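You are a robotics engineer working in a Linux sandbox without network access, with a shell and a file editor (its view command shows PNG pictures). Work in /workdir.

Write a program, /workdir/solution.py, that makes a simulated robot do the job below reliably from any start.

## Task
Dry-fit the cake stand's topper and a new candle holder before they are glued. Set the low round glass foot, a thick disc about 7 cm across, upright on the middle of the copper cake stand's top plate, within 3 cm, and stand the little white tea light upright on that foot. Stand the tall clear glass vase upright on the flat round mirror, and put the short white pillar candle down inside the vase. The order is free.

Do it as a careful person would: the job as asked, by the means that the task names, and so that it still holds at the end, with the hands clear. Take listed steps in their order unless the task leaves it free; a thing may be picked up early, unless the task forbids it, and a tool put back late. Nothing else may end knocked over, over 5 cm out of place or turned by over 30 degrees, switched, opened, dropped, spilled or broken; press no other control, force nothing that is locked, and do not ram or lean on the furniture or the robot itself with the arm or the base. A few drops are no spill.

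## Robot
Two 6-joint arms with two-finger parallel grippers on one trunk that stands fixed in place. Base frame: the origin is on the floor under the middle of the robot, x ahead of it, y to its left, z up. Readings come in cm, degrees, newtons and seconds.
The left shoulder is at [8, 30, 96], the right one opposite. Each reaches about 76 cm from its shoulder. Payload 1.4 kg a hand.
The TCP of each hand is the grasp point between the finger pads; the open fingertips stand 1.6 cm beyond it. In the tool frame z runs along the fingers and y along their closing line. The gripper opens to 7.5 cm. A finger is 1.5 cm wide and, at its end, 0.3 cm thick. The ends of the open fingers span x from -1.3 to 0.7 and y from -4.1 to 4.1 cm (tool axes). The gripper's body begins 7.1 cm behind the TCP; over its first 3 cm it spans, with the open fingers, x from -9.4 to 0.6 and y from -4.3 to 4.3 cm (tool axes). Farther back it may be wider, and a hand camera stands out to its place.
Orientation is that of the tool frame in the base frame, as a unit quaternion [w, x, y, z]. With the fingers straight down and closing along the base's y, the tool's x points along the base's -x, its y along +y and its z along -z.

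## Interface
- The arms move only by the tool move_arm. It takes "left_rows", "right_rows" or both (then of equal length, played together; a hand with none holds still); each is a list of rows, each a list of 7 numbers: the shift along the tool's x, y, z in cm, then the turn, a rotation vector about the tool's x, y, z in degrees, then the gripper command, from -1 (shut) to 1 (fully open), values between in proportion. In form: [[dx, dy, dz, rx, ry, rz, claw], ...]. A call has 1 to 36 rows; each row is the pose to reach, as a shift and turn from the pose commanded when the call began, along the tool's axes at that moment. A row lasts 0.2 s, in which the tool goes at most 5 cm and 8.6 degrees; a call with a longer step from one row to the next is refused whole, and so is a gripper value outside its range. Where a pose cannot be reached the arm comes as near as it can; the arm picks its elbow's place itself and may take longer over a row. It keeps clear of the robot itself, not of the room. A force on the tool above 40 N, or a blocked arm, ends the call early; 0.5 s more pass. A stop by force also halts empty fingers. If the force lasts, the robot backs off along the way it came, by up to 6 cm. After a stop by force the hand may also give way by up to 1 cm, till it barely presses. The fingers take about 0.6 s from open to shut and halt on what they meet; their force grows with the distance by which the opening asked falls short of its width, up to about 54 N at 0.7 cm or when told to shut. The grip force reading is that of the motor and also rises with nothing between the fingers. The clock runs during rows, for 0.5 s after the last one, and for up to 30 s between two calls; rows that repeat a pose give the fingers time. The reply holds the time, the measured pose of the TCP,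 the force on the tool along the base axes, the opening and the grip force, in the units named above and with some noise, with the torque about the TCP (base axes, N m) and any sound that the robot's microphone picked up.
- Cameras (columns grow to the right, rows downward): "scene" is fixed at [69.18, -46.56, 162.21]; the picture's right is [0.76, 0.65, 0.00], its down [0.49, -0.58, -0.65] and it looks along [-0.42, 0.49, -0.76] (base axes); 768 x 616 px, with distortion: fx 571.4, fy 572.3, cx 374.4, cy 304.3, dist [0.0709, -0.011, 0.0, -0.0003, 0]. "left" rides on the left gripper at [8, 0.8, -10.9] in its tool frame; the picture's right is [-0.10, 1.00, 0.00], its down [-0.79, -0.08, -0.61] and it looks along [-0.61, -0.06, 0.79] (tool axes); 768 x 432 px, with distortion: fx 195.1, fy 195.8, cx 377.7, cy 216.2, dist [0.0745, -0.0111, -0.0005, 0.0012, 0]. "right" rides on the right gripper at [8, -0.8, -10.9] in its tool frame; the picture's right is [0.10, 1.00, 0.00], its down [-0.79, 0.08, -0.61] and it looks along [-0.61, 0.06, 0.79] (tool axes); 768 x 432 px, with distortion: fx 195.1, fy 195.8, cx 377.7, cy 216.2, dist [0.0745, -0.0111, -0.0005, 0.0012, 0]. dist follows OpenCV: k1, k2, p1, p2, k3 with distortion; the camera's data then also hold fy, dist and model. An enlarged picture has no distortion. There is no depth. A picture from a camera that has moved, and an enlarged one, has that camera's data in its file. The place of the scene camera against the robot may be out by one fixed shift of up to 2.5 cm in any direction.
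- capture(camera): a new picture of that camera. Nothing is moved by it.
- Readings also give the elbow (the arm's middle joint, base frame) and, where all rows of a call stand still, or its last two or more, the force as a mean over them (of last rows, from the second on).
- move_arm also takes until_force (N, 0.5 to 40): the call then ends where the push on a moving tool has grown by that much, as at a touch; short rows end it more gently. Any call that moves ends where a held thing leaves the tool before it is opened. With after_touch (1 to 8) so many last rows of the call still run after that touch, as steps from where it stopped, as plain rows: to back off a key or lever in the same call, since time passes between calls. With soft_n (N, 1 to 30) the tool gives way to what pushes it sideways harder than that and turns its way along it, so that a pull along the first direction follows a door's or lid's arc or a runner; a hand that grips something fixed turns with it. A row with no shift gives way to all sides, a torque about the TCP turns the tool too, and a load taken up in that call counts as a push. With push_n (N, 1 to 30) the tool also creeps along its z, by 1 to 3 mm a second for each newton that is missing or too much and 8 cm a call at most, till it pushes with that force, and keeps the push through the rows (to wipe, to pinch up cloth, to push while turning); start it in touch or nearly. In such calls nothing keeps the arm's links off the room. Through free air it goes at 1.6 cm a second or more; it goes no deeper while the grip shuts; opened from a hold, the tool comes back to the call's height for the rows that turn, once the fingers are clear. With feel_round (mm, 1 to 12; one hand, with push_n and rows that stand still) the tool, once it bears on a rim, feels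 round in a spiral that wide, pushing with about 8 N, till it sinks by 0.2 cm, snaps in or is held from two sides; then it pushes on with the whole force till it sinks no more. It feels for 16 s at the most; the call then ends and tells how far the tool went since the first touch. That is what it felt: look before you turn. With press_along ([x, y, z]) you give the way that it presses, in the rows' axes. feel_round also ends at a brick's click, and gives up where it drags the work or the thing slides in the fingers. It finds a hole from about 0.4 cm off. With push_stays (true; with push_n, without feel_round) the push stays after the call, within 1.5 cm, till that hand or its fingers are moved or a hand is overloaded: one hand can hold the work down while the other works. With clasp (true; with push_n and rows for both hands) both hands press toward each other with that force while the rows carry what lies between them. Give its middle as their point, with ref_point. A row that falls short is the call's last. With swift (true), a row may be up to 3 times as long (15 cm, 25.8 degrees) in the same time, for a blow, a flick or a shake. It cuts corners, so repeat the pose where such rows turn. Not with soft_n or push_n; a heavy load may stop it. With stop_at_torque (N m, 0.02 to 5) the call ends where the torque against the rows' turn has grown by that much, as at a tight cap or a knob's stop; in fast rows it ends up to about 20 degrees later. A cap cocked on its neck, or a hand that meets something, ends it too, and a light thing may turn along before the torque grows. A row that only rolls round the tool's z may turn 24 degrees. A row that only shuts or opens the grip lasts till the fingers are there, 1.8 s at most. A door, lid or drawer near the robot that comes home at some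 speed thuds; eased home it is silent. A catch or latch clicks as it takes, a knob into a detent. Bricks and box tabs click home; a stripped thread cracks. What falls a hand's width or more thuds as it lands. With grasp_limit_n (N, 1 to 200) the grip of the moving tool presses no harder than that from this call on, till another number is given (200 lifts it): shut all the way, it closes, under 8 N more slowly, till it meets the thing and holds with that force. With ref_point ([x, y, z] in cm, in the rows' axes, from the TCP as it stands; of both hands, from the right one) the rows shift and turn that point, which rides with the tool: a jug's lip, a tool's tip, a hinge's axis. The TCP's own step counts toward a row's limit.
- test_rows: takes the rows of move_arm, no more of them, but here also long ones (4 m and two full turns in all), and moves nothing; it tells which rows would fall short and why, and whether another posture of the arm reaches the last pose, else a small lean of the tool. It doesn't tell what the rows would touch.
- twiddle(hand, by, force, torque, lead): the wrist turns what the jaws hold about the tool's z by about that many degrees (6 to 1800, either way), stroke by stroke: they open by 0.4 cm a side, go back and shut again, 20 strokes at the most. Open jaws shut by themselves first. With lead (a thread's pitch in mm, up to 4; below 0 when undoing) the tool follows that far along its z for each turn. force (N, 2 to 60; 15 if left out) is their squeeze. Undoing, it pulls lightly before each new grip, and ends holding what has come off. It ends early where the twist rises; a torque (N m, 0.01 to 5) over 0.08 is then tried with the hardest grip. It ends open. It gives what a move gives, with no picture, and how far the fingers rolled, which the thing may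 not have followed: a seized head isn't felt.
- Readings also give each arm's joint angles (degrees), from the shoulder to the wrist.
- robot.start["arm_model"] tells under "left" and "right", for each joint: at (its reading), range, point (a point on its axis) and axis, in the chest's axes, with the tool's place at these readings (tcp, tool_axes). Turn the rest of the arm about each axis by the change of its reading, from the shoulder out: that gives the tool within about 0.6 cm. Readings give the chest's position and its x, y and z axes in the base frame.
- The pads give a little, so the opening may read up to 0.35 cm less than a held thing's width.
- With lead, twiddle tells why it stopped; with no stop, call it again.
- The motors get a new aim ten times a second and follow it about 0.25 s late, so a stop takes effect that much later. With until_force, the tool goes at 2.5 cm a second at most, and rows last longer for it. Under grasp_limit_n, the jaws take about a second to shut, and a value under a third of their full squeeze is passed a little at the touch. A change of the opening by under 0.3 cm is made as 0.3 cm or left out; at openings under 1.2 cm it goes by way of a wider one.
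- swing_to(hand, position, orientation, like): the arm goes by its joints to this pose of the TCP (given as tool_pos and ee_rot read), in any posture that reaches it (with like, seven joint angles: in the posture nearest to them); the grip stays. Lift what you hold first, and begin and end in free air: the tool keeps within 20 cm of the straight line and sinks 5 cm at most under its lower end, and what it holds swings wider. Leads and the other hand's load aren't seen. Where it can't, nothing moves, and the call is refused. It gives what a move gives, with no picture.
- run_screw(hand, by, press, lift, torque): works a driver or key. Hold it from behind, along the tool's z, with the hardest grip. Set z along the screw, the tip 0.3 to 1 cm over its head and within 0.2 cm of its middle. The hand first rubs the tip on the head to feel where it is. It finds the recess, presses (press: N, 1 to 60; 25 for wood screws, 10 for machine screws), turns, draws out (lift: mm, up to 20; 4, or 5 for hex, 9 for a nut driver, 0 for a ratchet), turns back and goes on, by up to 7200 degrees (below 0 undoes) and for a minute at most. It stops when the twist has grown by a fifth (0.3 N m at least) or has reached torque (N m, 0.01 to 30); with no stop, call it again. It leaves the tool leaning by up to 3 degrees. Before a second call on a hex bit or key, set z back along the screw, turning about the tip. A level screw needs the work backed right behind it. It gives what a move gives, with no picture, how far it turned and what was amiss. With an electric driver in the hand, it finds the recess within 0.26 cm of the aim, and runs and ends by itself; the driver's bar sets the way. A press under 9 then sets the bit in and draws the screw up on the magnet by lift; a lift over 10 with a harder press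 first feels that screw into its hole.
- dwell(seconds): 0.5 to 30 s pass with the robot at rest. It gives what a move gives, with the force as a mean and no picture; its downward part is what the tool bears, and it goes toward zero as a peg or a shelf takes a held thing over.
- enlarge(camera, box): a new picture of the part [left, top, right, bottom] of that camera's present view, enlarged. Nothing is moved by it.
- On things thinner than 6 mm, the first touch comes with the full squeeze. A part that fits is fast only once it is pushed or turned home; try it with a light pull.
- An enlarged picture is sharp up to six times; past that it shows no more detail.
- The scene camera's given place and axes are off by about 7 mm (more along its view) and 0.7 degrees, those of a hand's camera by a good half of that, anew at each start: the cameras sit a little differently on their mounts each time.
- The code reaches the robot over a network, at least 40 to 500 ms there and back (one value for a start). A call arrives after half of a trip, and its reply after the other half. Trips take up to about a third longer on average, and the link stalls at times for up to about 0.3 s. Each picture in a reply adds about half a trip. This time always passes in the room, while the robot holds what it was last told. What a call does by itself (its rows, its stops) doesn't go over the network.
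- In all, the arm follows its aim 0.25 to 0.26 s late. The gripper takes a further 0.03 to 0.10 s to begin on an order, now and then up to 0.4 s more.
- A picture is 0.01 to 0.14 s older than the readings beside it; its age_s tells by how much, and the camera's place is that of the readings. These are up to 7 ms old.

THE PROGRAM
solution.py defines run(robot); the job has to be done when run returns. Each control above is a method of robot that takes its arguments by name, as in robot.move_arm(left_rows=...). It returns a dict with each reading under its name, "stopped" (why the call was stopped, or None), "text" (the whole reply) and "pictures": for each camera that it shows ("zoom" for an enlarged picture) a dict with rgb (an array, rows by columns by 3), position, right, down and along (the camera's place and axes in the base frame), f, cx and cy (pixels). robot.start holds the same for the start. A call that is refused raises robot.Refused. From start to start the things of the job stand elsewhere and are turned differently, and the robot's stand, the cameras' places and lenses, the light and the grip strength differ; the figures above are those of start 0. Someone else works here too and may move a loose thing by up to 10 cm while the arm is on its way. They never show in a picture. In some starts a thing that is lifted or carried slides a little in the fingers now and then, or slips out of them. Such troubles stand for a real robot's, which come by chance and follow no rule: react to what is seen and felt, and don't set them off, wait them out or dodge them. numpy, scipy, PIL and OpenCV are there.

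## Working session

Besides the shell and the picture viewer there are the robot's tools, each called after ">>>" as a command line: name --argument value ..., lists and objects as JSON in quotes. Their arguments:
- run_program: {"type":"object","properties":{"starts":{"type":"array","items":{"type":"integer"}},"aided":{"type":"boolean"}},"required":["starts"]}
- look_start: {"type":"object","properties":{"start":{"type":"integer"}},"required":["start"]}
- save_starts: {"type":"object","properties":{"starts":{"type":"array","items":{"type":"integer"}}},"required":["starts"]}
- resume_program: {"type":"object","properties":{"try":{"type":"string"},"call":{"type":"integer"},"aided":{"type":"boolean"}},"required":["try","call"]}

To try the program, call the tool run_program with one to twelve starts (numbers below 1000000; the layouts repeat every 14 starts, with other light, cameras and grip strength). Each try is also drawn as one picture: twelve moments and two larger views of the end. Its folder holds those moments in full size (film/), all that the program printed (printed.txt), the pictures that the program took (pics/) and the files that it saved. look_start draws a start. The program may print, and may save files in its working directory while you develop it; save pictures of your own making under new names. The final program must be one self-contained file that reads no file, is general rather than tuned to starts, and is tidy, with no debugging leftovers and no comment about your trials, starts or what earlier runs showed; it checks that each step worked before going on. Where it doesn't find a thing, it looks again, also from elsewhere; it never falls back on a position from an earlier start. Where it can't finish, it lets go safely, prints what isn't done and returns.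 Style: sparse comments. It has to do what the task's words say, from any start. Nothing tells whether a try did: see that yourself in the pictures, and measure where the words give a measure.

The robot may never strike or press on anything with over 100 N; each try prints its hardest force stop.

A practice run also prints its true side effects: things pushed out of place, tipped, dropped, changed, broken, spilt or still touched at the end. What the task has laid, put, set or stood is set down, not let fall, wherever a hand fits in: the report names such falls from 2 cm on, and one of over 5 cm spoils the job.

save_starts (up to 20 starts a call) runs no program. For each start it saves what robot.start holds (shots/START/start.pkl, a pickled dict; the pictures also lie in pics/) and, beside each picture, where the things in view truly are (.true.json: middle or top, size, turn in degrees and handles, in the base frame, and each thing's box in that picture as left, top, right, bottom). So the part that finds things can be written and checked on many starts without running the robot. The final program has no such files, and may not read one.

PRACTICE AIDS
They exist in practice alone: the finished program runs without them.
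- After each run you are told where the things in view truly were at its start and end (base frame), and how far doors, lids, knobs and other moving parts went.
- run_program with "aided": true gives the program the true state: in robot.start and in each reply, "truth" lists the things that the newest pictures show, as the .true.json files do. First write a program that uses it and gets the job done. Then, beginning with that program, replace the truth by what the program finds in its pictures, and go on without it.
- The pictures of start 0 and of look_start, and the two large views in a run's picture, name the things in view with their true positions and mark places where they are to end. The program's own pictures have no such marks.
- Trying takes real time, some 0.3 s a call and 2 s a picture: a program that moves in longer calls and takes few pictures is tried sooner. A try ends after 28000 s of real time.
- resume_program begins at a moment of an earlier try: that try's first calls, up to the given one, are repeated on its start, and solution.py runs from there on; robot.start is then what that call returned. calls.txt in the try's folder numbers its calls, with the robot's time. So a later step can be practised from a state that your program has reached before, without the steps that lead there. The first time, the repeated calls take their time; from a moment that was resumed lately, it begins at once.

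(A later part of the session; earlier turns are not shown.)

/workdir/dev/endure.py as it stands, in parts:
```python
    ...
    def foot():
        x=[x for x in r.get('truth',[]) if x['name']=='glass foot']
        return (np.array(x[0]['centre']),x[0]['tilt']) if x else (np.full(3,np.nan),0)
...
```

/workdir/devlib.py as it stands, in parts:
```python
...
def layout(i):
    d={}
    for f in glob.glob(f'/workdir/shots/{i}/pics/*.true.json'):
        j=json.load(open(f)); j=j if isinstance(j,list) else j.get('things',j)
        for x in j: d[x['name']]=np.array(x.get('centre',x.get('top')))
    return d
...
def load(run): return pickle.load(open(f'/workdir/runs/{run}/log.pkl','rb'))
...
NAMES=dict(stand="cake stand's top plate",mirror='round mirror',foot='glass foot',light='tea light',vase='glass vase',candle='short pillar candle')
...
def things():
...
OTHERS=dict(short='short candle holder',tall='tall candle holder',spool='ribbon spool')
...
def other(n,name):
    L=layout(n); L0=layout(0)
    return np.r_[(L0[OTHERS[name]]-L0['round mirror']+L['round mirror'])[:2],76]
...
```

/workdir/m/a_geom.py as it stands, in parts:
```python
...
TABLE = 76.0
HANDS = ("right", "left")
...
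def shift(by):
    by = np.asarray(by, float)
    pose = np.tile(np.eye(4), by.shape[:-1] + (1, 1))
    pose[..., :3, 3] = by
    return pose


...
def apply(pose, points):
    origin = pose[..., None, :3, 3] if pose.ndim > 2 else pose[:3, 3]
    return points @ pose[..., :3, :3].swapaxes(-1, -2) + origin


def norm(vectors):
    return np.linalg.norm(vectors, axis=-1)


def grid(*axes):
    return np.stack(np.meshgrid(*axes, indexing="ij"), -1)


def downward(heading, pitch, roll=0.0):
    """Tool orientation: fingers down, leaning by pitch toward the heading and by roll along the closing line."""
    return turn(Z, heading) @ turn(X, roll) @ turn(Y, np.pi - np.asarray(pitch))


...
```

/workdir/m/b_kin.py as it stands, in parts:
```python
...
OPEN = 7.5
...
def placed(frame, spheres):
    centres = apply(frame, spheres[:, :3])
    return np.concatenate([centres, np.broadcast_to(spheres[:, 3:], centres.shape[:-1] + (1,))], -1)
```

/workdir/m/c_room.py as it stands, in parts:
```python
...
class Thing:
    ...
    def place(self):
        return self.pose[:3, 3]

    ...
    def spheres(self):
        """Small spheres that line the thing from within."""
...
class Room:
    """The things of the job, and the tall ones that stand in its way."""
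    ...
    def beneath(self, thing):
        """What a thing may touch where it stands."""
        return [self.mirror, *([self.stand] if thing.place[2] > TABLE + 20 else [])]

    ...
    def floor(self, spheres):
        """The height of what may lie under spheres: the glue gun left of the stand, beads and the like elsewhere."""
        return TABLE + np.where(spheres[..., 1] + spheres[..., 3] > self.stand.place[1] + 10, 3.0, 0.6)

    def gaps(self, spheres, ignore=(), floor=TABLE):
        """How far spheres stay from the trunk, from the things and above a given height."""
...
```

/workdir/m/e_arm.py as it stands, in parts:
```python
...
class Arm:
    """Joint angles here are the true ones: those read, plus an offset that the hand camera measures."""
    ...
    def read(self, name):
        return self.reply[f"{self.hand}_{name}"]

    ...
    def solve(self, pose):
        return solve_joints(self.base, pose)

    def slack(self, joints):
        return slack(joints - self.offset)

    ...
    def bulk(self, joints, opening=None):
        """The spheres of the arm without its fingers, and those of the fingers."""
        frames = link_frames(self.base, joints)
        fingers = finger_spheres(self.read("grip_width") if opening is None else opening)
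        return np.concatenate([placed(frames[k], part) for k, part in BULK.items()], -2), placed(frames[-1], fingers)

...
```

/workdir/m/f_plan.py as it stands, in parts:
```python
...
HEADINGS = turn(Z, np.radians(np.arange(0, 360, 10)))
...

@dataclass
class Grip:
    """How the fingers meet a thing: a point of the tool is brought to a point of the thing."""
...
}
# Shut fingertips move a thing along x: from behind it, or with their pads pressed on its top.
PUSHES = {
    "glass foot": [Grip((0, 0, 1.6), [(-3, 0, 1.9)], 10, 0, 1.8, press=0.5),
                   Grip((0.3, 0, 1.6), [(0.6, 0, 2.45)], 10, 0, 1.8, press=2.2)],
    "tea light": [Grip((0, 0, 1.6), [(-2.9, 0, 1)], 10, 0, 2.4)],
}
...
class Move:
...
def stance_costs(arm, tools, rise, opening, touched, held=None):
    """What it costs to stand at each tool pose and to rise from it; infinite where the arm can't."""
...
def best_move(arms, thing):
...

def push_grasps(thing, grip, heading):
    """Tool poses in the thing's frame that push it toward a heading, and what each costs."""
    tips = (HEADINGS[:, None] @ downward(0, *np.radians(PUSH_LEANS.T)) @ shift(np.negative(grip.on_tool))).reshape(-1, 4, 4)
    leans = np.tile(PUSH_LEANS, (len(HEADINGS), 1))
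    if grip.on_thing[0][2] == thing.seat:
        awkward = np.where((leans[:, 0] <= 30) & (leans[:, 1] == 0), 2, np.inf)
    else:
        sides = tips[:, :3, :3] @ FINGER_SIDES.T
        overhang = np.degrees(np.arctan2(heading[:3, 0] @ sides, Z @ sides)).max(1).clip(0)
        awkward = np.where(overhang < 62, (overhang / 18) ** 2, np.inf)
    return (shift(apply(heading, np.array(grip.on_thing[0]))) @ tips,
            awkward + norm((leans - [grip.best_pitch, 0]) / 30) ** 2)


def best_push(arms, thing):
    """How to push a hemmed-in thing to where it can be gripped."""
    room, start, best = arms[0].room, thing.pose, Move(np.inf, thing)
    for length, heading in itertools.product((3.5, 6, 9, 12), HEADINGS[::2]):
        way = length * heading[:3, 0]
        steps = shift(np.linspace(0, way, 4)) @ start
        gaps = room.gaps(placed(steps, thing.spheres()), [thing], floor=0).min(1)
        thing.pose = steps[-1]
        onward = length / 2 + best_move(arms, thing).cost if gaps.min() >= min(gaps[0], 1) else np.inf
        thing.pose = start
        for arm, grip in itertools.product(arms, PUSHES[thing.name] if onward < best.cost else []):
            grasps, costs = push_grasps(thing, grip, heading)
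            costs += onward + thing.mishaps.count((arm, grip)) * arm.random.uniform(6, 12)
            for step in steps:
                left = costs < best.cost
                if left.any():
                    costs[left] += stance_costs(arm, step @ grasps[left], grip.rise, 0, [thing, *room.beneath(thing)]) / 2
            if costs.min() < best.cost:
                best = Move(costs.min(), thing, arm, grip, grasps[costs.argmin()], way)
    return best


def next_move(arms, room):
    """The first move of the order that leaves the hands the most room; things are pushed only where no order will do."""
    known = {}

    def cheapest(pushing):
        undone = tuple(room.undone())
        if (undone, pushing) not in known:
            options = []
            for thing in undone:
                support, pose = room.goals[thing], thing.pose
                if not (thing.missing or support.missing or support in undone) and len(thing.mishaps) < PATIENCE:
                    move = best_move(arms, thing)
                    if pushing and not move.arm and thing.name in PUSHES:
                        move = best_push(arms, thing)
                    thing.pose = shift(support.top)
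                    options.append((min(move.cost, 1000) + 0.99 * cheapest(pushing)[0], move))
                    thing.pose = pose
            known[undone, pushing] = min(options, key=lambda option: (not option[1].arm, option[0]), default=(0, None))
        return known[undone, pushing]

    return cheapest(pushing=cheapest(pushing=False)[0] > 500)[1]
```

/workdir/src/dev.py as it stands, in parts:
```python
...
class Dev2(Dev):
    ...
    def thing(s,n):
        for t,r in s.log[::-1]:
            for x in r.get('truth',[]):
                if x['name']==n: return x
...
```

```bash
cd /workdir; cat > t35.py <<'E'
import pickle,glob,numpy as np,sys
np.set_printoptions(precision=1,suppress=True)
# every hold of any thing: widths, stops
for f in sorted(glob.glob('runs/0[2-6]*/log.pkl')):
    log,_=pickle.load(open(f,'rb')); out=[]
    for h in ('left','right'):
        cur=None
        for i,(n,k,r) in enumerate(log):
            if n!='move_arm' or h+'_rows' not in k: continue
            w=r[h+'_grip_width']; shut=k[h+'_rows'][-1][6]==-1
            if cur is None and shut and w>0.15 and r[h+'_grip_force']>5 and 'grasp_limit_n' in k:
                cur=dict(t=r['time'],w=w,z=r[h+'_tool_pos'][2],p=np.array(r[h+'_tool_pos']),d=0,last=w)
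                continue
            if cur is not None:
                kind='V' if cur['w']<1.3 else 'T' if cur['w']<4.3 else 'C' if cur['w']<6.15 else 'F'
                p=np.array(r[h+'_tool_pos']); cur['d']+=np.linalg.norm(p-cur['p']); cur['p']=p
                if not shut: out.append((cur['t'],kind+('' if abs(cur['last']-cur['w'])<.04 else '(%.2f)'%(cur['last']-cur['w'])))); cur=None; continue
                cur['last']=w
                if r['stopped']:
                    out.append((cur['t'],kind+('!' if 'left the tool' in r['stopped'] else '?')+'[t%.0f dz%.0f d%.0f]'%(r['time']-cur['t'],p[2]-cur['z'],cur['d']))); cur=None
    if out: print(f[5:-8],'aided' if 'truth' in log[0][2] else '',*[o[1] for o in sorted(out)])
E
python3 t35.py
```

```text
022_start11 aided F T V C![t10 dz11 d12] C
022_start2 aided F(-0.22) T V(-0.07)
023_start0 aided F T V C![t7 dz10 d15] C(-0.04)
023_start1 aided F T V C
023_start3 aided F T V C
023_start4 aided V C F T
024_start10 aided F T V C
024_start12 aided F T V C
024_start13 aided F T V C
024_start5 aided F T V C
024_start6 aided F![t4 dz2 d2] F(-0.23) T V C
024_start7 aided V F T C![t5 dz5 d5] C
024_start8 aided V C
025_start9 aided V C(-0.04) F T
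027_start7 aided T![t2 dz0 d1] T V F T T C![t7 dz16 d17] C(-0.04)
027_start8 aided V C
028_start11 aided F T V C
028_start3 aided F V T C
028_start7 aided V![t16 dz6 d32] F V V T C
028_start8 aided V C F(-0.31) T
029_start3 aided F T V C C
029_start7 aided V F![t10 dz27 d29] C
038_start103 aided F(-0.09) T V C(-0.06)
038_start7 aided V(-0.16) V C(-0.05) F(-0.20) T
041_start2 aided V(-0.06) F![t10 dz28 d33] C
041_start7 aided V![t6 dz6 d9] V C
047_start112  F T V C
047_start113  F T V C
047_start114  F![t16 dz25 d37] T V C
047_start116  F(-0.17) T V C
047_start117  F![t10 dz24 d24] V C V
047_start118  F![t3 dz3 d3] F![t6 dz12 d16] F![t8 dz20 d21] F(-0.10) T V C
052_start117 aided V![t8 dz7 d15]
054_start117 aided V C
058_start117 aided V C
059_start119  V(-0.31) F(-0.13) T V C
059_start120  V(-0.06) V C F(-0.09) T
059_start121  F T(-0.04) V C
059_start122  F T V C
059_start123  F T V C
059_start124  F T V C V V(-0.05)
060_start119  V F T C
060_start125  V C F T
060_start126  F T V C
060_start127  F T V C
060_start128  F![t10 dz13 d16] V F C T
```

```bash
cd /workdir; cat > t36.py <<'E'
from devlib import *
from j_job import *
import time
class Rob:
    def __init__(s,i): s.start=pickle.load(open(f'/workdir/shots/{i}/start.pkl','rb'))
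def world(i,done=True):
    L=layout(i); room=Room(); r=Rob(i); arms=[Arm(r,h,room) for h in HANDS]
    for k,v in NAMES.items():
        t=getattr(room,k); t.pose=shift([*L[v][:2],76]); t.missing=False
    for t,k in zip(room.things[:3],OTHERS): t.pose=shift(other(i,k)); t.missing=False
    if done:
        room.vase.pose=shift(room.mirror.top); room.candle.pose=shift(room.vase.top)
    return room,arms
if __name__=='__main__':
    for i in range(14):
        room,arms=world(i,False); S=room.stand.place
        print(i,'stand',S[:2],*[f'{t.name[-6:]} {(t.place-S)[:2]}' for t in (room.foot,room.light,room.candle,room.vase,*room.things[:3])])
    room,arms=world(8); room.foot.pose=shift([63,17.6,76]); t=time.time()
    print(best_move(arms,room.foot).cost,best_push(arms,room.foot).cost,time.time()-t)
E
python3 t36.py
```

```text
0 stand [38.3 20.3] s foot [17.8 -6.8]  light [ -3.3 -18.5] candle [ 22.  -23.1] vase [ 12.5 -49.6] holder [26.2  7.6] holder [26.8 16.6]  spool [32.3  0.9]
1 stand [38.3 20.3] s foot [16.8 -6.8]  light [ -2.1 -17.8] candle [ 25.1 -27.2] vase [ 14.1 -34.9] holder [26.2  7.6] holder [26.8 16.6]  spool [32.3  0.9]
2 stand [38.5 20.3] s foot [ 16.  -13.4]  light [ -9.4 -24.1] candle [ 25.8 -28. ] vase [  8.7 -43.8] holder [26.   7.6] holder [26.6 16.6]  spool [32.1  0.9]
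3 stand [38.3 20.3] s foot [14.7 -7.3]  light [ -3.1 -19.3] candle [ 20.4 -18.2] vase [ 14.8 -47.2] holder [26.2  7.6] holder [26.8 16.6]  spool [32.3  0.9]
4 stand [34.8 16.8] s foot [ 11.7 -12.1]  light [ -1.5 -18.9] candle [ 18.4 -20.3] vase [ 15.  -46.1] holder [26.2  7.6] holder [26.8 16.6]  spool [32.3  0.9]
5 stand [41.9 16.8] s foot [16.7 -6.4]  light [ -7.  -24.6] candle [ 19.9 -16.5] vase [ 17.5 -40.3] holder [26.2  7.6] holder [26.8 16.6]  spool [32.3  0.9]
6 stand [38.5 20.4] s foot [ 11.8 -11.3]  light [ -6.7 -23.9] candle [25.2 -8. ] vase [ 12.4 -47.4] holder [26.   7.5] holder [26.6 16.5]  spool [32.1  0.8]
7 stand [45.4 27.4] s foot [18.  -8.2]  light [-12.7 -29. ] candle [ 24.5 -27. ] vase [  7.5 -46.2] holder [26.2  7.6] holder [26.8 16.6]  spool [32.3  0.9]
8 stand [41.9 16.8] s foot [18.  -4.7]  light [ -9.5 -23.4] candle [ 20.3 -18.2] vase [ 20.7 -43. ] holder [26.2  7.6] holder [26.8 16.6]  spool [32.3  0.9]
9 stand [35.4 17. ] s foot [18.1 -5.1]  light [ -3.1 -20.9] candle [ 15.2 -15. ] vase [ 17.1 -47.5] holder [25.6  7.4] holder [26.2 16.4]  spool [31.7  0.7]
10 stand [38.3 20.3] s foot [25.3 -9. ]  light [ -6.4 -24.6] candle [ 15.2 -15.4] vase [ 15.7 -50.3] holder [26.2  7.6] holder [26.8 16.6]  spool [32.3  0.9]
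11 stand [34.8 16.8] s foot [17.3 -7.1]  light [ -2.8 -21.3] candle [ 20.4 -18.2] vase [ 14.1 -46.4] holder [26.2  7.6] holder [26.8 16.6]  spool [32.3  0.9]
12 stand [38.3 20.3] s foot [ 13.7 -10.7]  light [ -1.5 -18.8] candle [ 20.4 -18.2] vase [ 11.5 -46.9] holder [26.2  7.6] holder [26.8 16.6]  spool [32.3  0.9]
13 stand [41.9 16.8] s foot [16.7 -6.8]  light [ -3.7 -17.2] candle [ 23.6 -14. ] vase [ 13.7 -39.5] holder [26.2  7.6] holder [26.8 16.6]  spool [32.3  0.9]
inf 47.90237709523057 0.9027769565582275
```

```bash
cd /workdir; cat > t37.py <<'E'
from t36 import *
import sys
def sym(arms,room):
    m=best_move(arms,room.foot)
    if m.arm: return m.arm.hand[0].upper()+'%-3.0f'%m.cost
    m=best_push(arms,room.foot)
    if m.arm: return (m.arm.hand[0] if m.grip is PUSHES['glass foot'][0] else 't' if m.arm.hand=='left' else 's')+'%-3.0f'%m.cost
    return 'XXXX'
for i in map(int,sys.argv[1:]):
    room,arms=world(i); S=room.stand.place; F=room.foot.place.copy(); print('layout',i,'stand',S,'foot',F-S)
    xs=np.arange(8,33,2); print('    ',*['%-4d'%x for x in xs])
    for dy in np.arange(8,-14,-2):
        row=[]
        for dx in xs:
            p=np.r_[S[:2]+[dx,dy],76]; room.foot.pose=shift(p)
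            free=room.gaps(placed(room.foot.pose,room.foot.spheres()),[room.foot],floor=0).min()>0.1
            row.append(sym(arms,room) if free and norm(p-F)<10.5 else '.   ')
        print('%4d'%dy,*row,flush=True)
E
(python3 t37.py 8 0 > o1 &) ; python3 t37.py 7 11 > o2; sleep 20; cat o1 o2
```

```text
layout 8 stand [41.9 16.8 76. ] foot [18.  -4.7  0. ]
     8    10   12   14   16   18   20   22   24   26   28   30   32  
   8 .    .    .    .    .    .    .    .    .    .    .    .    .   
   6 .    .    .    .    .    .    .    .    .    .    .    .    .   
   4 .    .    .    t25  t28  XXXX .    .    .    .    .    .    .   
   2 .    XXXX XXXX XXXX t29  l38  l41  .    .    .    .    .    .   
   0 .    XXXX XXXX XXXX XXXX l39  l33  XXXX .    .    .    .    .   
  -2 XXXX XXXX XXXX XXXX XXXX L9   t29  XXXX XXXX .    .    .    .   
  -4 XXXX XXXX XXXX XXXX XXXX L10  L13  l38  XXXX .    .    .    .   
  -6 XXXX XXXX XXXX r28  R15  L12  r22  r39  XXXX XXXX .    .    .   
  -8 .    r38  r31  r22  L12  R15  r23  l42  XXXX XXXX .    .    .   
 -10 .    R17  R16  R15  L10  R15  R15  r28  r50  XXXX .    .    .   
 -12 .    .    L19  L7   L9   L13  R15  R16  r30  .    .    .    .   
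layout 0 stand [38.3 20.3 76. ] foot [17.8 -6.8  0. ]
     8    10   12   14   16   18   20   22   24   26   28   30   32  
   8 .    .    .    .    .    .    .    .    .    .    .    .    .   
   6 .    .    .    .    .    .    .    .    .    .    .    .    .   
   4 .    .    .    .    .    .    .    .    .    .    .    .    .   
   2 .    .    .    XXXX t20  t19  L11  .    .    .    .    .    .   
   0 .    XXXX XXXX XXXX t16  L6   L7   L10  .    .    .    .    .   
  -2 .    XXXX XXXX t34  t15  L4   L5   L7   L12  .    .    .    .   
  -4 XXXX XXXX XXXX t28  L11  L3   L3   L5   L10  .    .    .    .   
  -6 XXXX XXXX r31  t17  L8   L3   L3   L5   L7   L9   .    .    .   
  -8 r35  r28  L17  t12  L5   L2   L3   L5   L7   L9   L13  .    .   
 -10 R16  L16  L13  L7   L3   L2   L3   L5   L8   L9   .    .    .   
 -12 .    R18  L7   L4   L1   L2   L3   L4   L7   L10  .    .    .   
layout 7 stand [45.4 27.4 76. ] foot [18.  -8.2  0. ]
     8    10   12   14   16   18   20   22   24   26   28   30   32  
   8 .    .    .    .    .    .    .    .    .    .    .    .    .   
   6 .    .    .    .    .    .    .    .    .    .    .    .    .   
   4 .    .    .    .    .    .    .    .    .    .    .    .    .   
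   2 .    .    .    .    XXXX t33  XXXX .    .    .    .    .    .   
   0 .    .    XXXX XXXX XXXX t34  XXXX XXXX .    .    .    .    .   
  -2 .    XXXX XXXX XXXX XXXX t25  XXXX XXXX XXXX .    .    .    .   
  -4 .    XXXX XXXX XXXX t34  t23  l28  XXXX XXXX .    .    .    .   
  -6 XXXX XXXX XXXX XXXX L15  L13  l24  XXXX XXXX XXXX .    .    .   
  -8 XXXX XXXX XXXX l23  L10  L10  L14  l39  XXXX XXXX XXXX .    .   
 -10 XXXX XXXX t14  t14  L6   L8   L11  L15  l55  XXXX XXXX .    .   
 -12 .    t13  L10  L6   L4   L6   L8   L13  l36  l53  .    .    .   
layout 11 stand [34.8 16.8 76. ] foot [17.3 -7.1  0. ]
     8    10   12   14   16   18   20   22   24   26   28   30   32  
   8 .    .    .    .    .    .    .    .    .    .    .    .    .   
   6 .    .    .    .    .    .    .    .    .    .    .    .    .   
   4 .    .    .    .    .    .    .    .    .    .    .    .    .   
   2 .    .    .    t26  t13  L10  L10  .    .    .    .    .    .   
   0 .    XXXX XXXX t24  t12  L6   L6   L8   .    .    .    .    .   
  -2 .    XXXX r32  r21  t10  L4   L3   L5   L8   .    .    .    .   
  -4 XXXX XXXX r21  r16  L10  L2   L2   L5   L7   .    .    .    .   
  -6 r35  s16  s13  L15  L8   L2   L1   L3   L4   L6   .    .    .   
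  -8 s17  R18  L15  L13  L4   L1   L1   L2   L4   L5   .    .    .   
 -10 R13  R10  R10  L6   L2   L1   L1   L2   L4   L5   .    .    .   
 -12 .    R8   L7   L3   L1   L1   L1   L2   L4   L5   .    .    .   
```

```bash
cd /workdir; cat > t38.py <<'E'
import pickle,glob,numpy as np,re
np.set_printoptions(precision=1,suppress=True)
for f in sorted(glob.glob('runs/0[1-6]*/log.pkl')):
    log,_=pickle.load(open(f,'rb')); last={}; out=[]; S=None
    for i,(n,k,r) in enumerate(log):
        for x in r.get('truth',[]):
            if x['name']=="cake stand's top plate": S=np.array(x['top'])
            if 'centre' not in x: continue
            p=np.array(x['centre']); q=last.get(x['name'])
            if q is not None and np.linalg.norm(p-q)>2 and abs(p[2]-q[2])<.15 and p[2]<86 and x['name'] in('glass foot','tea light','glass vase','short pillar candle','round mirror','cake stand'):
                T=[(rr.get('left_tool_pos'),rr.get('right_tool_pos')) for _,_,rr in log[:i+1] if 'left_tool_pos' in rr][-1]
                d=min(np.linalg.norm(np.array(t)-p) for t in T); d0=min(np.linalg.norm(np.array(t)-q) for t in T)
                if min(d,d0)>3.5 and x['name'] not in [o[0] for o in out]: out.append((x['name'],i,(q-S)[:2],(p-S)[:2],'%.1f'%np.linalg.norm(p-q)))
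            last[x['name']]=p
    if out: print(f[5:-8],*[' '.join(map(str,o)) for o in out],sep=' | ')
E
python3 t38.py; for r in runs/0{35,47,59,60}*; do [ -f $r/trace.txt ] && echo $r $(grep -c SLIDE $r/trace.txt) $(grep "MOVE" $r/trace.txt | awk '{printf "%s ", substr($3,1,1)}'); done
```

```text
runs/047_start112 11 g g g g g g g g g g g g g t v p n
runs/047_start113 0 g t v p n
runs/047_start114 0 g t v p n
runs/047_start116 0 g t v p n
runs/047_start117 5 g v p g g g g g v n n
runs/047_start118 0 g g g g g t v p n
runs/059_start119 0 v g t v p n
runs/059_start120 2 g v v p g g g t n
runs/059_start121 0 g t v p n
runs/059_start122 0 g t v p n
runs/059_start123 0 g t v p n
runs/059_start124 0 g t v p v v n n n n n n n n n n n n
runs/060_start119 0 v g t p n
runs/060_start125 0 v p g t n
runs/060_start126 1 g g g t v p n
runs/060_start127 0 g t v p n
runs/060_start128 0 g v g p t nTraceback (most recent call last):
  File "/workdir/t38.py", line 4, in <module>
    log,_=pickle.load(open(f,'rb')); last={}; out=[]; S=None
    ^^^^^
ValueError: too many values to unpack (expected 2)
```

```bash
cd /workdir; sed -i "s/runs\/0\[1-6\]\*/runs\/0[2-6]*/; s/log,_=pickle.load(open(f,'rb'));/log=pickle.load(open(f,'rb')); log=log[0] if len(log)==2 else log;/" t38.py; python3 t38.py; for r in 047_start112 059_start120 060_start126; do echo $r; grep -E "MOVE|sight glass foot" runs/$r/trace.txt | sed -E 's/ each.*//' | cut -c1-120 | head -50 | awk '/MOVE/||/n (7|3|1)[0-9]/' | head -34; done
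```

```text
024_start12 | short pillar candle 205 [ 20.4 -18.2] [ 21.6 -13.1] 5.2
024_start8 | glass foot 84 [18.  -4.7] [18.2  2.6] 7.3
027_start8 | glass foot 168 [18.  -4.7] [20.1 -4.7] 2.1
028_start3 | tea light 146 [ -3.2 -19.3] [ -6.3 -11.8] 8.1 | short pillar candle 403 [17.2 -2.1] [16.1 -8.8] 6.8
028_start7 | glass foot 99 [18.  -8.2] [ 15.7 -15.8] 7.9 | glass vase 125 [  6.8 -46.2] [  4.8 -28.9] 17.4 | round mirror 125 [  4.1 -27.4] [  1.9 -19.8] 7.9
028_start8 | tea light 209 [ -9.5 -23.4] [ -4.4 -20.3] 6.0
029_start3 | glass foot 83 [14.6 -7.3] [12.2 -1.8] 6.0
041_start7 | glass foot 82 [18.  -8.2] [18.6 -0.7] 7.5
047_start112
[80]   sight glass foot n 75 views 9 fit 0.37 [56.75 13.34 76.  ]
[80] MOVE glass foot left cost 3.1 pitch 20 head 30 
[87]   sight glass foot n 16 views 2 fit 0.13 [55.93 14.93 76.  ]
[98]   sight glass foot n 15 views 2 fit 0.14 [55.91 14.96 76.  ]
[98]   sight glass foot n 32 views 2 fit 0.48 [52.15 16.44 76.  ]
[98] MOVE glass foot right cost 20.8 pitch 23 head 20 SLIDE [ 2.68 -2.25  0.  ] lean 48
[105]   sight glass foot n 16 views 2 fit 0.41 [52.1  16.55 76.  ]
[120]   sight glass foot n 19 views 2 fit 0.38 [52.29 16.66 76.  ]
[121] MOVE glass foot right cost 21.9 pitch 23 head 20 SLIDE [ 2.68 -2.25  0.  ] lean 48
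[128]   sight glass foot n 16 views 2 fit 0.40 [52.28 16.71 76.  ]
[142]   sight glass foot n 19 views 2 fit 0.30 [52.53 16.32 76.  ]
[143] MOVE glass foot right cost 18.8 pitch 23 head 20 SLIDE [ 2.68 -2.25  0.  ] lean 48
[149]   sight glass foot n 16 views 2 fit 0.41 [52.38 16.74 76.  ]
[165]   sight glass foot n 19 views 2 fit 0.23 [52.83 15.89 76.  ]
[166] MOVE glass foot right cost 16.5 pitch 23 head 20 SLIDE [ 2.68 -2.25  0.  ] lean 48
[172]   sight glass foot n 16 views 2 fit 0.41 [52.65 16.67 76.  ]
[244]   sight glass foot n 16 views 9 fit 0.31 [52.69 16.82 76.  ]
[244] MOVE glass foot right cost 23.7 pitch 23 head 20 SLIDE [ 1.75 -3.03  0.  ] lean 48
[251]   sight glass foot n 16 views 2 fit 0.41 [52.66 16.83 76.  ]
[267]   sight glass foot n 19 views 2 fit 0.37 [53.19 16.11 76.  ]
[268] MOVE glass foot right cost 18.4 pitch 23 head 20 SLIDE [ 1.75 -3.03  0.  ] lean 48
[274]   sight glass foot n 16 views 2 fit 0.40 [53.26 16.24 76.  ]
[291]   sight glass foot n 19 views 2 fit 0.38 [53.44 16.12 76.  ]
[292] MOVE glass foot right cost 18.8 pitch 23 head 20 SLIDE [ 1.75 -3.03  0.  ] lean 48
[298]   sight glass foot n 16 views 2 fit 0.39 [53.44 16.1  76.  ]
[368]   sight glass foot n 16 views 9 fit 0.31 [53.49 16.21 76.  ]
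[368] MOVE glass foot right cost 20.3 pitch 23 head 20 SLIDE [ 1.75 -3.03  0.  ] lean 48
[375]   sight glass foot n 16 views 2 fit 0.41 [53.5  16.19 76.  ]
[392]   sight glass foot n 19 views 2 fit 0.39 [53.79 15.81 76.  ]
[393] MOVE glass foot right cost 18.8 pitch 23 head 20 SLIDE [ 1.75 -3.03  0.  ] lean 48
[399]   sight glass foot n 16 views 2 fit 0.39 [53.8  15.82 76.  ]
[414]   sight glass foot n 19 views 2 fit 0.37 [53.95 15.84 76.  ]
[415] MOVE glass foot right cost 18.8 pitch 23 head 20 SLIDE [ 1.75 -3.03  0.  ] lean 48
[421]   sight glass foot n 16 views 2 fit 0.39 [53.94 15.85 76.  ]
059_start120
[80]   sight glass foot n 75 views 9 fit 0.31 [59.45 12.92 76.  ]
[80] MOVE glass foot left cost 10.3 pitch 30 head -70 
[87]   sight glass foot n 16 views 2 fit 0.10 [57.43 10.79 76.  ]
[98]   sight glass foot n 15 views 2 fit 0.05 [60.98 12.38 76.  ]
[98]   sight glass foot n 32 views 2 fit 0.42 [62.9   7.17 76.  ]
[98] MOVE vase right cost 1.4 pitch 35 head -0 
[186]   sight glass foot n 16 views 9 fit 0.29 [62.88  7.16 76.  ]
[186] MOVE vase right cost 0.7 pitch 30 head 10 
[233] MOVE pillar candle left cost 2.3 pitch 45 head -10 
[264] MOVE glass foot right cost 26.5 pitch 45 head 30 SLIDE [-1.75  3.03  0.  ] lean 45
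[272]   sight glass foot n 16 views 2 fit 0.46 [62.91  7.12 76.  ]
[280]   sight glass foot n 19 views 2 fit 0.46 [61.35  9.77 76.  ]
[281] MOVE glass foot left cost 18.9 pitch 30 head 20 SLIDE [-6.89 -5.79  0.  ] lean 30
[287]   sight glass foot n 16 views 2 fit 0.48 [61.35  9.78 76.  ]
[298]   sight glass foot n 19 views 2 fit 0.44 [56.78  3.93 76.  ]
[299] MOVE glass foot left cost 5.6 pitch 30 head 20 
[305]   sight glass foot n 16 views 2 fit 0.43 [56.78  3.9  76.  ]
[326]   sight glass foot n 16 views 2 fit 0.27 [42.03 17.5  97.6 ]
[326] MOVE tea light left cost 0.4 pitch 20 head -20 
[341]   sight glass foot n 16 views 2 fit 0.26 [41.98 17.46 97.6 ]
[350] MOVE none None
060_start126
[80]   sight glass foot n 75 views 9 fit 0.38 [56.81 13.28 76.  ]
[80] MOVE glass foot left cost 3.2 pitch 20 head 30 
[87]   sight glass foot n 16 views 2 fit 0.10 [56.   14.71 76.  ]
[98]   sight glass foot n 15 views 2 fit 0.12 [55.88 14.82 76.  ]
[98]   sight glass foot n 32 views 2 fit 0.45 [49.76 11.78 76.  ]
[98] MOVE glass foot left cost 18.1 pitch -30 head -130 SLIDE [ 3.  -5.2  0. ] lean 30
[104]   sight glass foot n 16 views 2 fit 0.42 [49.78 11.71 76.  ]
[119]   sight glass foot n 19 views 2 fit 0.43 [54.43  6.84 76.  ]
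[121] MOVE glass foot left cost 2.0 pitch 25 head 30 
[127]   sight glass foot n 16 views 2 fit 0.45 [54.44  6.83 76.  ]
[162]   sight glass foot n 16 views 2 fit 0.36 [38.84 19.99 97.6 ]
[162] MOVE tea light left cost 0.4 pitch 20 head -10 
[184]   sight glass foot n 16 views 2 fit 0.37 [38.86 19.95 97.6 ]
[200] MOVE vase right cost 0.0 pitch 20 head 10 
[248] MOVE pillar candle right cost 1.2 pitch 40 head 50 
[277] MOVE none None
```

```bash
cd /workdir; cat > t39.py <<'E'
from t36 import *
import sys
L=grid(np.arange(-45,61,7.5),np.arange(-67.5,68,7.5)).reshape(-1,2); O=(HEADINGS[:,None]@downward(0,*np.radians(L.T))).reshape(-1,4,4); lean=np.degrees(np.arccos(-O[:,2,2].clip(-1,1)))
def best(arm,p,opening,maxlean,res):
    out=-9
    for s in ((0,) if opening==0 else (1,-1)):
        k=lean<=maxlean
        T=shift(p)@O[k]@shift([-.3,-s*(opening/2+.15),-1.6]); J=arm.solve(T); ok=np.degrees(arm.slack(J))>res
        if ok.any():
            body,f=arm.bulk(J[ok],opening); room=arm.room
            g=np.minimum(room.gaps(body,[room.foot],room.floor(body)).min(1),room.gaps(f,[room.foot],floor=TABLE-.3).min(1)+.5)
            out=max(out,g.max())
    return out
i=int(sys.argv[1]); room,arms=world(i); S=room.stand.place
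for name,op,ml in (('shut<=32',0,32),('shut<=65',0,65),('open<=32',7.5,32),('open<=65',7.5,65)):
    xs=np.arange(6,31,2); print(name); print('    ',*['%-5d'%x for x in xs])
    for dy in np.arange(6,-12,-2):
        row=[]
        for dx in xs:
            g=[best(a,np.r_[S[:2]+[dx,dy],78.2],op,ml,1) for a in arms]; k=np.argmax(g)
            row.append('rl'[k]+'%-4.1f'%g[k] if g[k]>-1 else '.    ')
        print('%4d'%dy,*row,flush=True)
E
(python3 t39.py 8 > o1 &) ; python3 t39.py 7 > o2; sleep 10; cat o1; echo; cat o2
```

```text
shut<=32
     6     8     10    12    14    16    18    20    22    24    26    28    30   
   6 l1.3  l1.3  l1.7  l1.7  l1.7  l2.1  l2.1  l2.0  l0.3  .     .     .     .    
   4 l-0.1 l0.3  l0.5  l0.8  l1.1  l1.4  l1.8  l1.7  l0.9  l0.1  l-0.5 l-0.7 .    
   2 .     l-0.6 l-0.4 l0.1  l0.5  l1.0  l1.8  l1.9  l1.3  l0.5  l0.2  l-0.7 .    
   0 .     .     l-0.9 l-0.2 l0.3  l0.8  l1.9  l2.2  l1.6  l1.4  l0.2  .     .    
  -2 .     .     l-0.8 l-0.7 l-0.1 l0.8  l1.9  l2.5  l1.9  l1.3  l-0.1 .     .    
  -4 r-0.9 r-0.5 l-0.7 r-0.4 r1.1  l0.9  l2.0  l2.1  l2.0  l1.1  l-0.2 .     .    
  -6 r1.1  r1.2  r1.1  r1.7  r1.8  r2.4  l2.2  l2.0  l1.4  l1.1  l0.3  .     .    
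  -8 r1.8  r2.3  r2.2  r1.8  r2.1  r2.6  l2.3  l1.9  l1.4  l0.7  l0.4  l-0.7 .    
 -10 r2.4  r2.8  r2.8  r2.9  r2.5  l2.6  r2.7  l1.8  l1.3  l0.5  l0.0  .     .    
shut<=65
     6     8     10    12    14    16    18    20    22    24    26    28    30   
   6 l1.4  l1.7  l1.7  l1.7  l1.7  l2.1  l2.1  l2.0  l0.3  .     .     .     .    
   4 l0.5  l0.8  l0.9  l0.9  l1.2  l1.4  l1.8  l1.7  l0.9  l0.1  l-0.5 l-0.7 .    
   2 l-0.3 l0.2  l-0.0 l0.5  l0.8  l1.0  l1.8  l1.9  l1.3  l0.5  l0.2  l-0.7 .    
   0 r-0.4 l-0.5 r-0.3 l0.0  l0.3  r1.1  l1.9  l2.2  l1.6  l1.4  l0.4  l-0.3 .    
  -2 r0.0  r0.3  r0.3  r0.8  r1.1  r1.0  l1.9  l2.5  l1.9  r1.4  l0.5  l0.0  .    
  -4 r0.7  r0.7  r1.1  r1.5  r1.6  r2.1  r2.5  l2.1  l2.0  l1.6  r1.4  l-0.1 l-1.0
  -6 r1.3  r1.7  r1.8  r2.5  r2.4  r2.6  r2.8  r2.3  r2.1  r2.1  r1.6  r0.2  .    
  -8 r1.8  r2.5  r2.3  r2.8  r2.8  r2.9  r2.8  r2.8  r2.6  r2.2  r2.0  r0.4  .    
 -10 r2.4  r2.8  r2.8  r2.9  r2.9  r2.9  r2.9  r2.8  r2.8  r2.6  r1.7  r0.8  .    
open<=32
     6     8     10    12    14    16    18    20    22    24    26    28    30   
   6 l1.2  l1.2  l1.4  l1.8  l1.4  l1.0  l0.9  l0.9  l0.3  .     .     .     .    
   4 l0.7  l0.5  l0.8  l1.1  l1.1  l1.2  l0.8  l0.8  l0.9  l0.1  l-0.5 l-0.5 .    
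   2 l-0.4 l-0.0 l0.0  l0.4  l0.9  l1.7  l1.6  l0.8  l1.1  l0.9  l-0.1 l-0.2 .    
   0 .     l-0.5 l-0.3 l0.3  l1.0  l1.7  l2.1  l1.1  l1.5  l1.0  l0.9  l-0.2 .    
  -2 .     r-0.6 l-0.5 l0.3  l1.1  l1.9  l2.5  l1.5  l1.6  l1.7  l0.9  l-0.1 .    
  -4 r-0.2 r0.2  r0.2  r0.9  l1.4  l2.1  l2.6  l2.2  l1.8  l1.5  l0.3  l-0.1 .    
  -6 r1.1  r0.8  r0.8  r1.3  l1.8  l2.6  l2.5  l2.1  l1.8  l1.4  l-0.1 l-0.1 .    
  -8 r1.5  r1.9  r1.1  r1.8  l2.2  l2.8  l2.6  l2.1  l1.7  l0.9  l-0.1 l-0.7 .    
 -10 r1.7  r2.2  r1.9  r2.3  l2.9  l2.9  l2.6  l2.1  l1.6  l0.7  l-0.1 .     .    
open<=65
     6     8     10    12    14    16    18    20    22    24    26    28    30   
   6 l1.3  l2.3  l1.9  l1.8  l1.4  l1.4  l1.0  l0.9  l0.3  .     .     .     .    
   4 l0.8  l1.2  l1.2  l1.1  l1.3  l1.4  l1.3  l0.8  l0.9  l0.1  l-0.5 l-0.5 .    
   2 l0.0  l0.6  l0.3  l0.5  l1.2  l1.7  l1.6  r1.3  l1.1  l0.9  l-0.1 l-0.2 .    
   0 r-0.2 r-0.0 l0.0  r0.5  l1.0  l1.7  l2.1  l1.4  l1.5  l1.0  l0.9  l-0.2 .    
  -2 r-0.1 r0.4  r0.9  r0.5  l1.1  l1.9  l2.5  r2.5  l1.7  l1.7  l0.9  l0.4  l-0.9
  -4 r0.8  r1.3  r1.3  r1.2  r1.9  r2.2  l2.6  r2.5  r2.8  r2.4  r1.3  l0.3  l-0.7
  -6 r1.1  r1.6  r2.1  r1.8  r2.0  r2.7  r2.9  r2.9  r2.8  r2.4  r1.4  l-0.0 l-1.0
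  -8 r1.5  r2.0  r2.4  r2.7  r2.7  r2.9  r2.9  r2.9  r2.9  r2.8  r2.0  r0.3  .    
 -10 r1.9  r2.2  r2.9  r2.9  r2.9  r2.9  r2.9  r2.9  r2.9  r2.8  r2.4  r0.9  .    

shut<=32
     6     8     10    12    14    16    18    20    22    24    26    28    30   
   6 l1.1  l0.8  l1.3  l1.7  l1.7  l2.2  l2.1  l1.7  l0.1  .     .     .     .    
   4 l-0.9 l-0.2 l0.4  l0.8  l1.3  l1.4  l1.7  l1.4  l0.5  l-0.2 l-0.8 .     .    
   2 .     .     l-0.9 l0.0  l0.5  l1.0  l1.2  l1.5  l0.9  l0.0  l-0.4 .     .    
   0 .     .     .     l-1.0 l0.0  l0.4  l1.3  l1.5  l1.1  l0.5  l-0.4 .     .    
  -2 .     .     l-0.9 l-0.7 l0.0  l0.6  l1.4  l1.6  l1.1  l0.5  l-0.3 .     .    
  -4 .     l-0.5 l-0.4 l0.4  l1.1  l1.6  l1.8  l1.7  l1.1  l0.5  l-0.2 .     .    
  -6 l0.2  l0.5  l0.8  l1.2  l1.7  l2.3  l2.6  l1.8  l1.5  l0.5  l-0.2 .     .    
  -8 l1.5  l1.2  l1.8  l2.0  l2.4  l2.8  l2.8  l2.7  l1.7  l0.9  l0.0  .     .    
 -10 l1.9  l1.7  l1.8  l2.5  l2.7  l2.9  l2.9  l2.8  l2.5  l1.3  l0.3  .     .    
shut<=65
     6     8     10    12    14    16    18    20    22    24    26    28    30   
   6 l1.1  l1.7  l1.7  l2.0  l1.7  l2.2  l2.1  l1.7  l0.2  .     .     .     .    
   4 l0.1  l0.4  l0.9  l1.2  l1.3  l1.4  l1.7  l1.4  l0.6  l-0.2 l-0.8 .     .    
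   2 l-0.7 l0.2  l-0.0 l0.5  l0.8  l1.0  l1.4  l1.5  l0.9  l0.0  l-0.4 .     .    
   0 l-0.7 l-0.6 l0.0  l0.1  l0.2  l0.4  l1.3  l1.5  l1.1  l0.5  l-0.3 .     .    
  -2 l-0.3 l0.0  l0.1  l0.9  l1.1  l1.1  l1.6  l1.6  l1.1  l0.5  l-0.2 .     .    
  -4 l0.4  l1.0  l0.5  l1.2  l1.6  l1.9  l1.9  l1.7  l1.2  l0.6  l-0.1 l-1.0 .    
  -6 l0.8  l0.8  l1.1  l1.5  l1.9  l2.4  l2.6  l2.0  l1.5  l0.8  l-0.1 l-0.8 .    
  -8 l1.5  l1.6  l1.8  l2.3  l2.8  l2.9  l2.8  l2.7  l2.1  l1.4  l0.8  l0.2  .    
 -10 l1.9  l1.7  l2.5  l2.8  l2.9  l2.9  l2.9  l2.8  l2.7  l1.9  l1.5  l0.9  l0.1 
open<=32
     6     8     10    12    14    16    18    20    22    24    26    28    30   
   6 l0.8  l1.2  l1.4  l1.8  l1.8  l1.0  l0.9  l0.9  l0.2  .     .     .     .    
   4 l0.0  l0.3  l0.5  l1.1  l1.3  l1.1  l0.8  l0.8  l0.9  l-0.1 l-0.8 .     .    
   2 .     l-0.3 l0.1  l0.4  l1.0  l1.3  l1.5  l0.6  l1.0  l0.5  l-0.3 l-1.0 .    
   0 .     .     l-0.3 l0.3  l0.7  l1.5  l1.9  l1.1  l1.5  l0.8  l-0.3 l-0.6 .    
  -2 .     l-0.5 l-0.1 l0.4  l1.1  l1.9  l2.2  l1.4  l1.2  l0.7  l-0.1 l-0.9 .    
  -4 l-0.2 l0.0  l0.3  l0.6  l1.9  l2.3  l2.3  l1.8  l1.3  l0.7  l-0.1 .     .    
  -6 l0.3  l0.7  l0.8  l1.8  l2.4  l2.8  l2.7  l2.1  l1.6  l0.9  l-0.1 .     .    
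  -8 l1.1  l1.3  l1.8  l2.7  l2.8  l2.9  l2.9  l2.7  l2.1  l0.9  l-0.1 l-0.8 .    
 -10 l1.5  l1.9  l2.1  l2.9  l2.9  l2.9  l2.9  l2.8  l2.2  l1.7  l0.6  l-0.5 .    
open<=65
     6     8     10    12    14    16    18    20    22    24    26    28    30   
   6 l1.3  l2.3  l1.9  l1.8  l1.8  l1.4  l0.9  l0.9  l0.2  .     .     .     .    
   4 l0.3  l1.0  l1.2  l1.2  l1.3  l1.1  l0.9  l0.8  l0.9  l-0.1 l-0.8 .     .    
   2 l-0.1 l0.6  l0.3  l0.5  l1.2  l1.3  l1.5  l1.0  l1.0  l0.5  l-0.3 l-1.0 .    
   0 l-0.5 l-0.3 l0.1  l0.7  l0.8  l1.5  l1.9  l1.3  l1.5  l0.8  l-0.1 l-0.6 .    
  -2 l-0.1 l0.2  l0.8  l1.2  l1.7  l2.0  l2.2  l1.6  l1.2  l0.7  l0.1  l-0.7 .    
  -4 l0.8  l1.0  l1.1  l1.3  l2.1  l2.6  l2.3  l2.0  l1.4  l0.9  l0.1  l-0.7 .    
  -6 l0.4  l0.9  l1.2  l1.9  l2.7  l2.8  l2.7  l2.3  l1.6  l1.0  l0.3  l-0.6 .    
  -8 l1.1  l1.6  l1.8  l2.7  l2.8  l2.9  l2.9  l2.8  l2.3  l1.7  l1.0  l0.4  l-0.9
 -10 l1.5  l1.9  l2.1  l2.9  l2.9  l2.9  l2.9  l2.9  l2.8  l2.3  l1.5  l0.9  l0.1 
```

```bash
cd /workdir; cp -r m m_v4; python3 - <<'E'
s=open('m/f_plan.py').read()
old=s[s.index("# Shut fingertips move"):s.index("@dataclass\nclass Move")]
new='''# Fingertips move a thing along x: shut from behind it, or pressed on its top, shut or with one of the open fingers.
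FOOT_TOP = [(0.6, 0, 2.45), (1.3, 0, 2.45), (0.7, 1.1, 2.45), (0.7, -1.1, 2.45)]
PUSHES = {
    "glass foot": [Grip((0, 0, 1.6), [(-3, 0, 1.9)], 10, 0, 1.8, press=0.5),
                   *(Grip((0.3, side * 3.9, 1.6), FOOT_TOP, 10, abs(side) * OPEN, 1.8, press=2.2) for side in (0, 1, -1))],
    "tea light": [Grip((0, 0, 1.6), [(-2.9, 0, 1)], 10, 0, 2.4)],
}
PUSH_LEANS = grid(np.arange(-30, 61, 7.5), np.arange(-60, 61, 10)).reshape(-1, 2)
PUSH_TURNS = (HEADINGS[:, None] @ downward(0, *np.radians(PUSH_LEANS.T))).reshape(-1, 4, 4)
FINGER_SIDES = np.array([[0, 0, -1], [-0.7, 0, -0.7]])


'''
s=s.replace(old,new)
old=s[s.index("def push_grasps"):s.index("def next_move")]
new='''def push_grasps(thing, grip, heading):
    """Tool poses in the thing's frame that push it toward a heading, and what each costs."""
    leans = np.tile(PUSH_LEANS, (len(HEADINGS), 1))
    for point in np.array(grip.on_thing):
        if point[2] == thing.seat:
            level = (PUSH_TURNS[:, 2, 2] < -0.82) & (PUSH_TURNS[:, 2, 1] * grip.on_tool[1] < 0.1)
            awkward = np.where(level, 2 + 2 * norm(point[:2]) ** 2 + grip.opening / 4, np.inf)
        else:
            sides = PUSH_TURNS[:, :3, :3] @ FINGER_SIDES.T
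            overhang = np.degrees(np.arctan2(heading[:3, 0] @ sides, Z @ sides)).max(1).clip(0)
            awkward = np.where(overhang < 62, (overhang / 18) ** 2, np.inf)
        able = awkward < np.inf
        yield (shift(apply(heading, point)) @ PUSH_TURNS[able] @ shift(np.negative(grip.on_tool)),
               awkward[able] + norm((leans[able] - [grip.best_pitch, 0]) / 30) ** 2)


def best_push(arms, thing):
    """How to push a hemmed-in thing to where it can be gripped."""
    room, start, best = arms[0].room, thing.pose, Move(np.inf, thing)
    for length, heading in itertools.product((3.5, 6, 9, 12), HEADINGS[::2]):
        way = length * heading[:3, 0]
        steps = shift(np.linspace(0, way, 4)) @ start
        gaps = room.gaps(placed(steps, thing.spheres()), [thing], floor=0).min(1)
        thing.pose = steps[-1]
        onward = length / 2 + best_move(arms, thing).cost if gaps.min() >= min(gaps[0], 1) else np.inf
        thing.pose = start
        for arm, grip in itertools.product(arms, PUSHES[thing.name] if onward < best.cost else []):
            grasps, costs = map(np.concatenate, zip(*push_grasps(thing, grip, heading)))
            costs += onward + thing.mishaps.count((arm, grip)) * arm.random.uniform(6, 12)
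            for step in steps:
                left = costs < best.cost
                if left.any():
                    costs[left] += stance_costs(arm, step @ grasps[left], grip.rise, grip.opening,
                                                [thing, *room.beneath(thing)]) / 2
            if costs.min() < best.cost:
                best = Move(costs.min(), thing, arm, grip, grasps[costs.argmin()], way)
    return best


'''
s=s.replace(old,new); open('m/f_plan.py','w').write(s)
E
cat > t40.py <<'E'
import sys
from t36 import *
def cases(n=6):
    rnd=np.random.default_rng(1)
    for i in range(14):
        room,arms=world(i); F=room.foot.place.copy(); k=0
        while k<n:
            a=rnd.uniform(0,6.283); p=F+rnd.uniform(5,8.5)*np.array([np.cos(a),np.sin(a),0]); room.foot.pose=shift(p)
            if room.gaps(placed(room.foot.pose,room.foot.spheres()),[room.foot],floor=0).min()>0.1: k+=1; yield i,room,arms
def tag(m):
    if not m.arm: return 'XXXX'
    if m.push is None: return m.arm.hand[0].upper()
    return m.arm.hand[0]+'btoo'[[g is m.grip for g in PUSHES['glass foot']].index(True)]+'%.0f'%m.cost
if __name__=='__main__':
  par=int(sys.argv[1]); t=time.time(); n=0
  for j,(i,room,arms) in enumerate(cases(10)):
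    if j%2!=par: continue
    m=best_move(arms,room.foot)
    if not m.arm: t0=time.time(); m=best_push(arms,room.foot); print(j,i,(room.foot.place-room.stand.place)[:2].round(1),tag(m),'%.0fs'%(time.time()-t0),flush=True)
E
export OMP_NUM_THREADS=1 OPENBLAS_NUM_THREADS=1; (timeout 550 python3 t40.py 0 > o1 &) ; timeout 550 python3 t40.py 1 > o2; sleep 15; sort -n o1 o2 | paste - - 
```

```text
0 0 [ 9.5 -7.4] rt17 24s	2 0 [15.3 -0.8] lo17 14s
6 0 [14.1  0. ] lo23 14s	7 0 [15.6 -0.6] lo16 14s
11 1 [ 8.4 -6. ] rt17 22s	15 1 [11.4 -7.3] rt14 18s
19 1 [11.8 -5.5] rt19 23s	23 2 [  8.4 -13.9] rt8 5s
30 3 [13.9 -2.3] lo19 16s	33 3 [16.3 -0.2] lo16 11s
44 4 [ 7.4 -7.8] rt14 17s	47 4 [11.2 -5.6] rt13 21s
49 4 [ 6.2 -7. ] rt17 21s	53 5 [11.2 -7.9] rt19 12s
54 5 [22.5 -6.5] lt28 4s	55 5 [16.5 -1.1] lo26 5s
56 5 [16.3  1.3] lt29 5s	58 5 [12.1 -1.9] XXXX 9s
60 6 [  5.  -15.4] lt11 8s	62 6 [ 5.8 -9.3] rt17 21s
64 6 [10.5 -5.3] rt18 19s	65 6 [ 9.1 -4.8] rt20 17s
70 7 [23.9 -5.1] lo28 2s	71 7 [19.3 -2.9] lo20 3s
72 7 [10.3 -8.5] lo21 9s	73 7 [15.9 -0.8] lo23 4s
74 7 [12.5 -9.1] lo15 8s	75 7 [24.3 -9.6] lt21 2s
76 7 [15.8 -0.6] lo25 3s	77 7 [23.4 -2.9] lo29 2s
78 7 [20.4 -2.3] lt22 2s	79 7 [18.9 -0.3] lo24 2s
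80 8 [11.5  0.7] XXXX 7s	82 8 [12.  -5.5] rt29 9s
83 8 [11.4  0.4] XXXX 6s	86 8 [13.  -0.1] XXXX 7s
87 8 [24.7 -4. ] lt40 2s	88 8 [23.9 -5.8] lt34 3s
94 9 [13.1  0.7] lo25 15s	96 9 [13.5 -0.3] lo23 15s
100 10 [ 30.2 -14.8] lt27 3s	105 10 [30.8 -7.8] lt27 2s
108 10 [30.7 -7.4] lt27 2s	116 11 [16.  -1.9] lt11 8s
119 11 [10.6 -3.9] rt17 22s	122 12 [15.  -4.4] lo13 10s
123 12 [ 5.8 -8.8] rt19 19s	124 12 [11.6 -6.1] rt19 20s
129 12 [ 9.4 -3.9] rt22 15s	130 13 [12.1 -4.2] XXXX 10s
131 13 [ 23.1 -10. ] lt32 5s	133 13 [11.5 -5.7] rt31 13s
135 13 [24.4 -5.2] lo39 2s	139 13 [24.4 -3.4] lt34 2s
```

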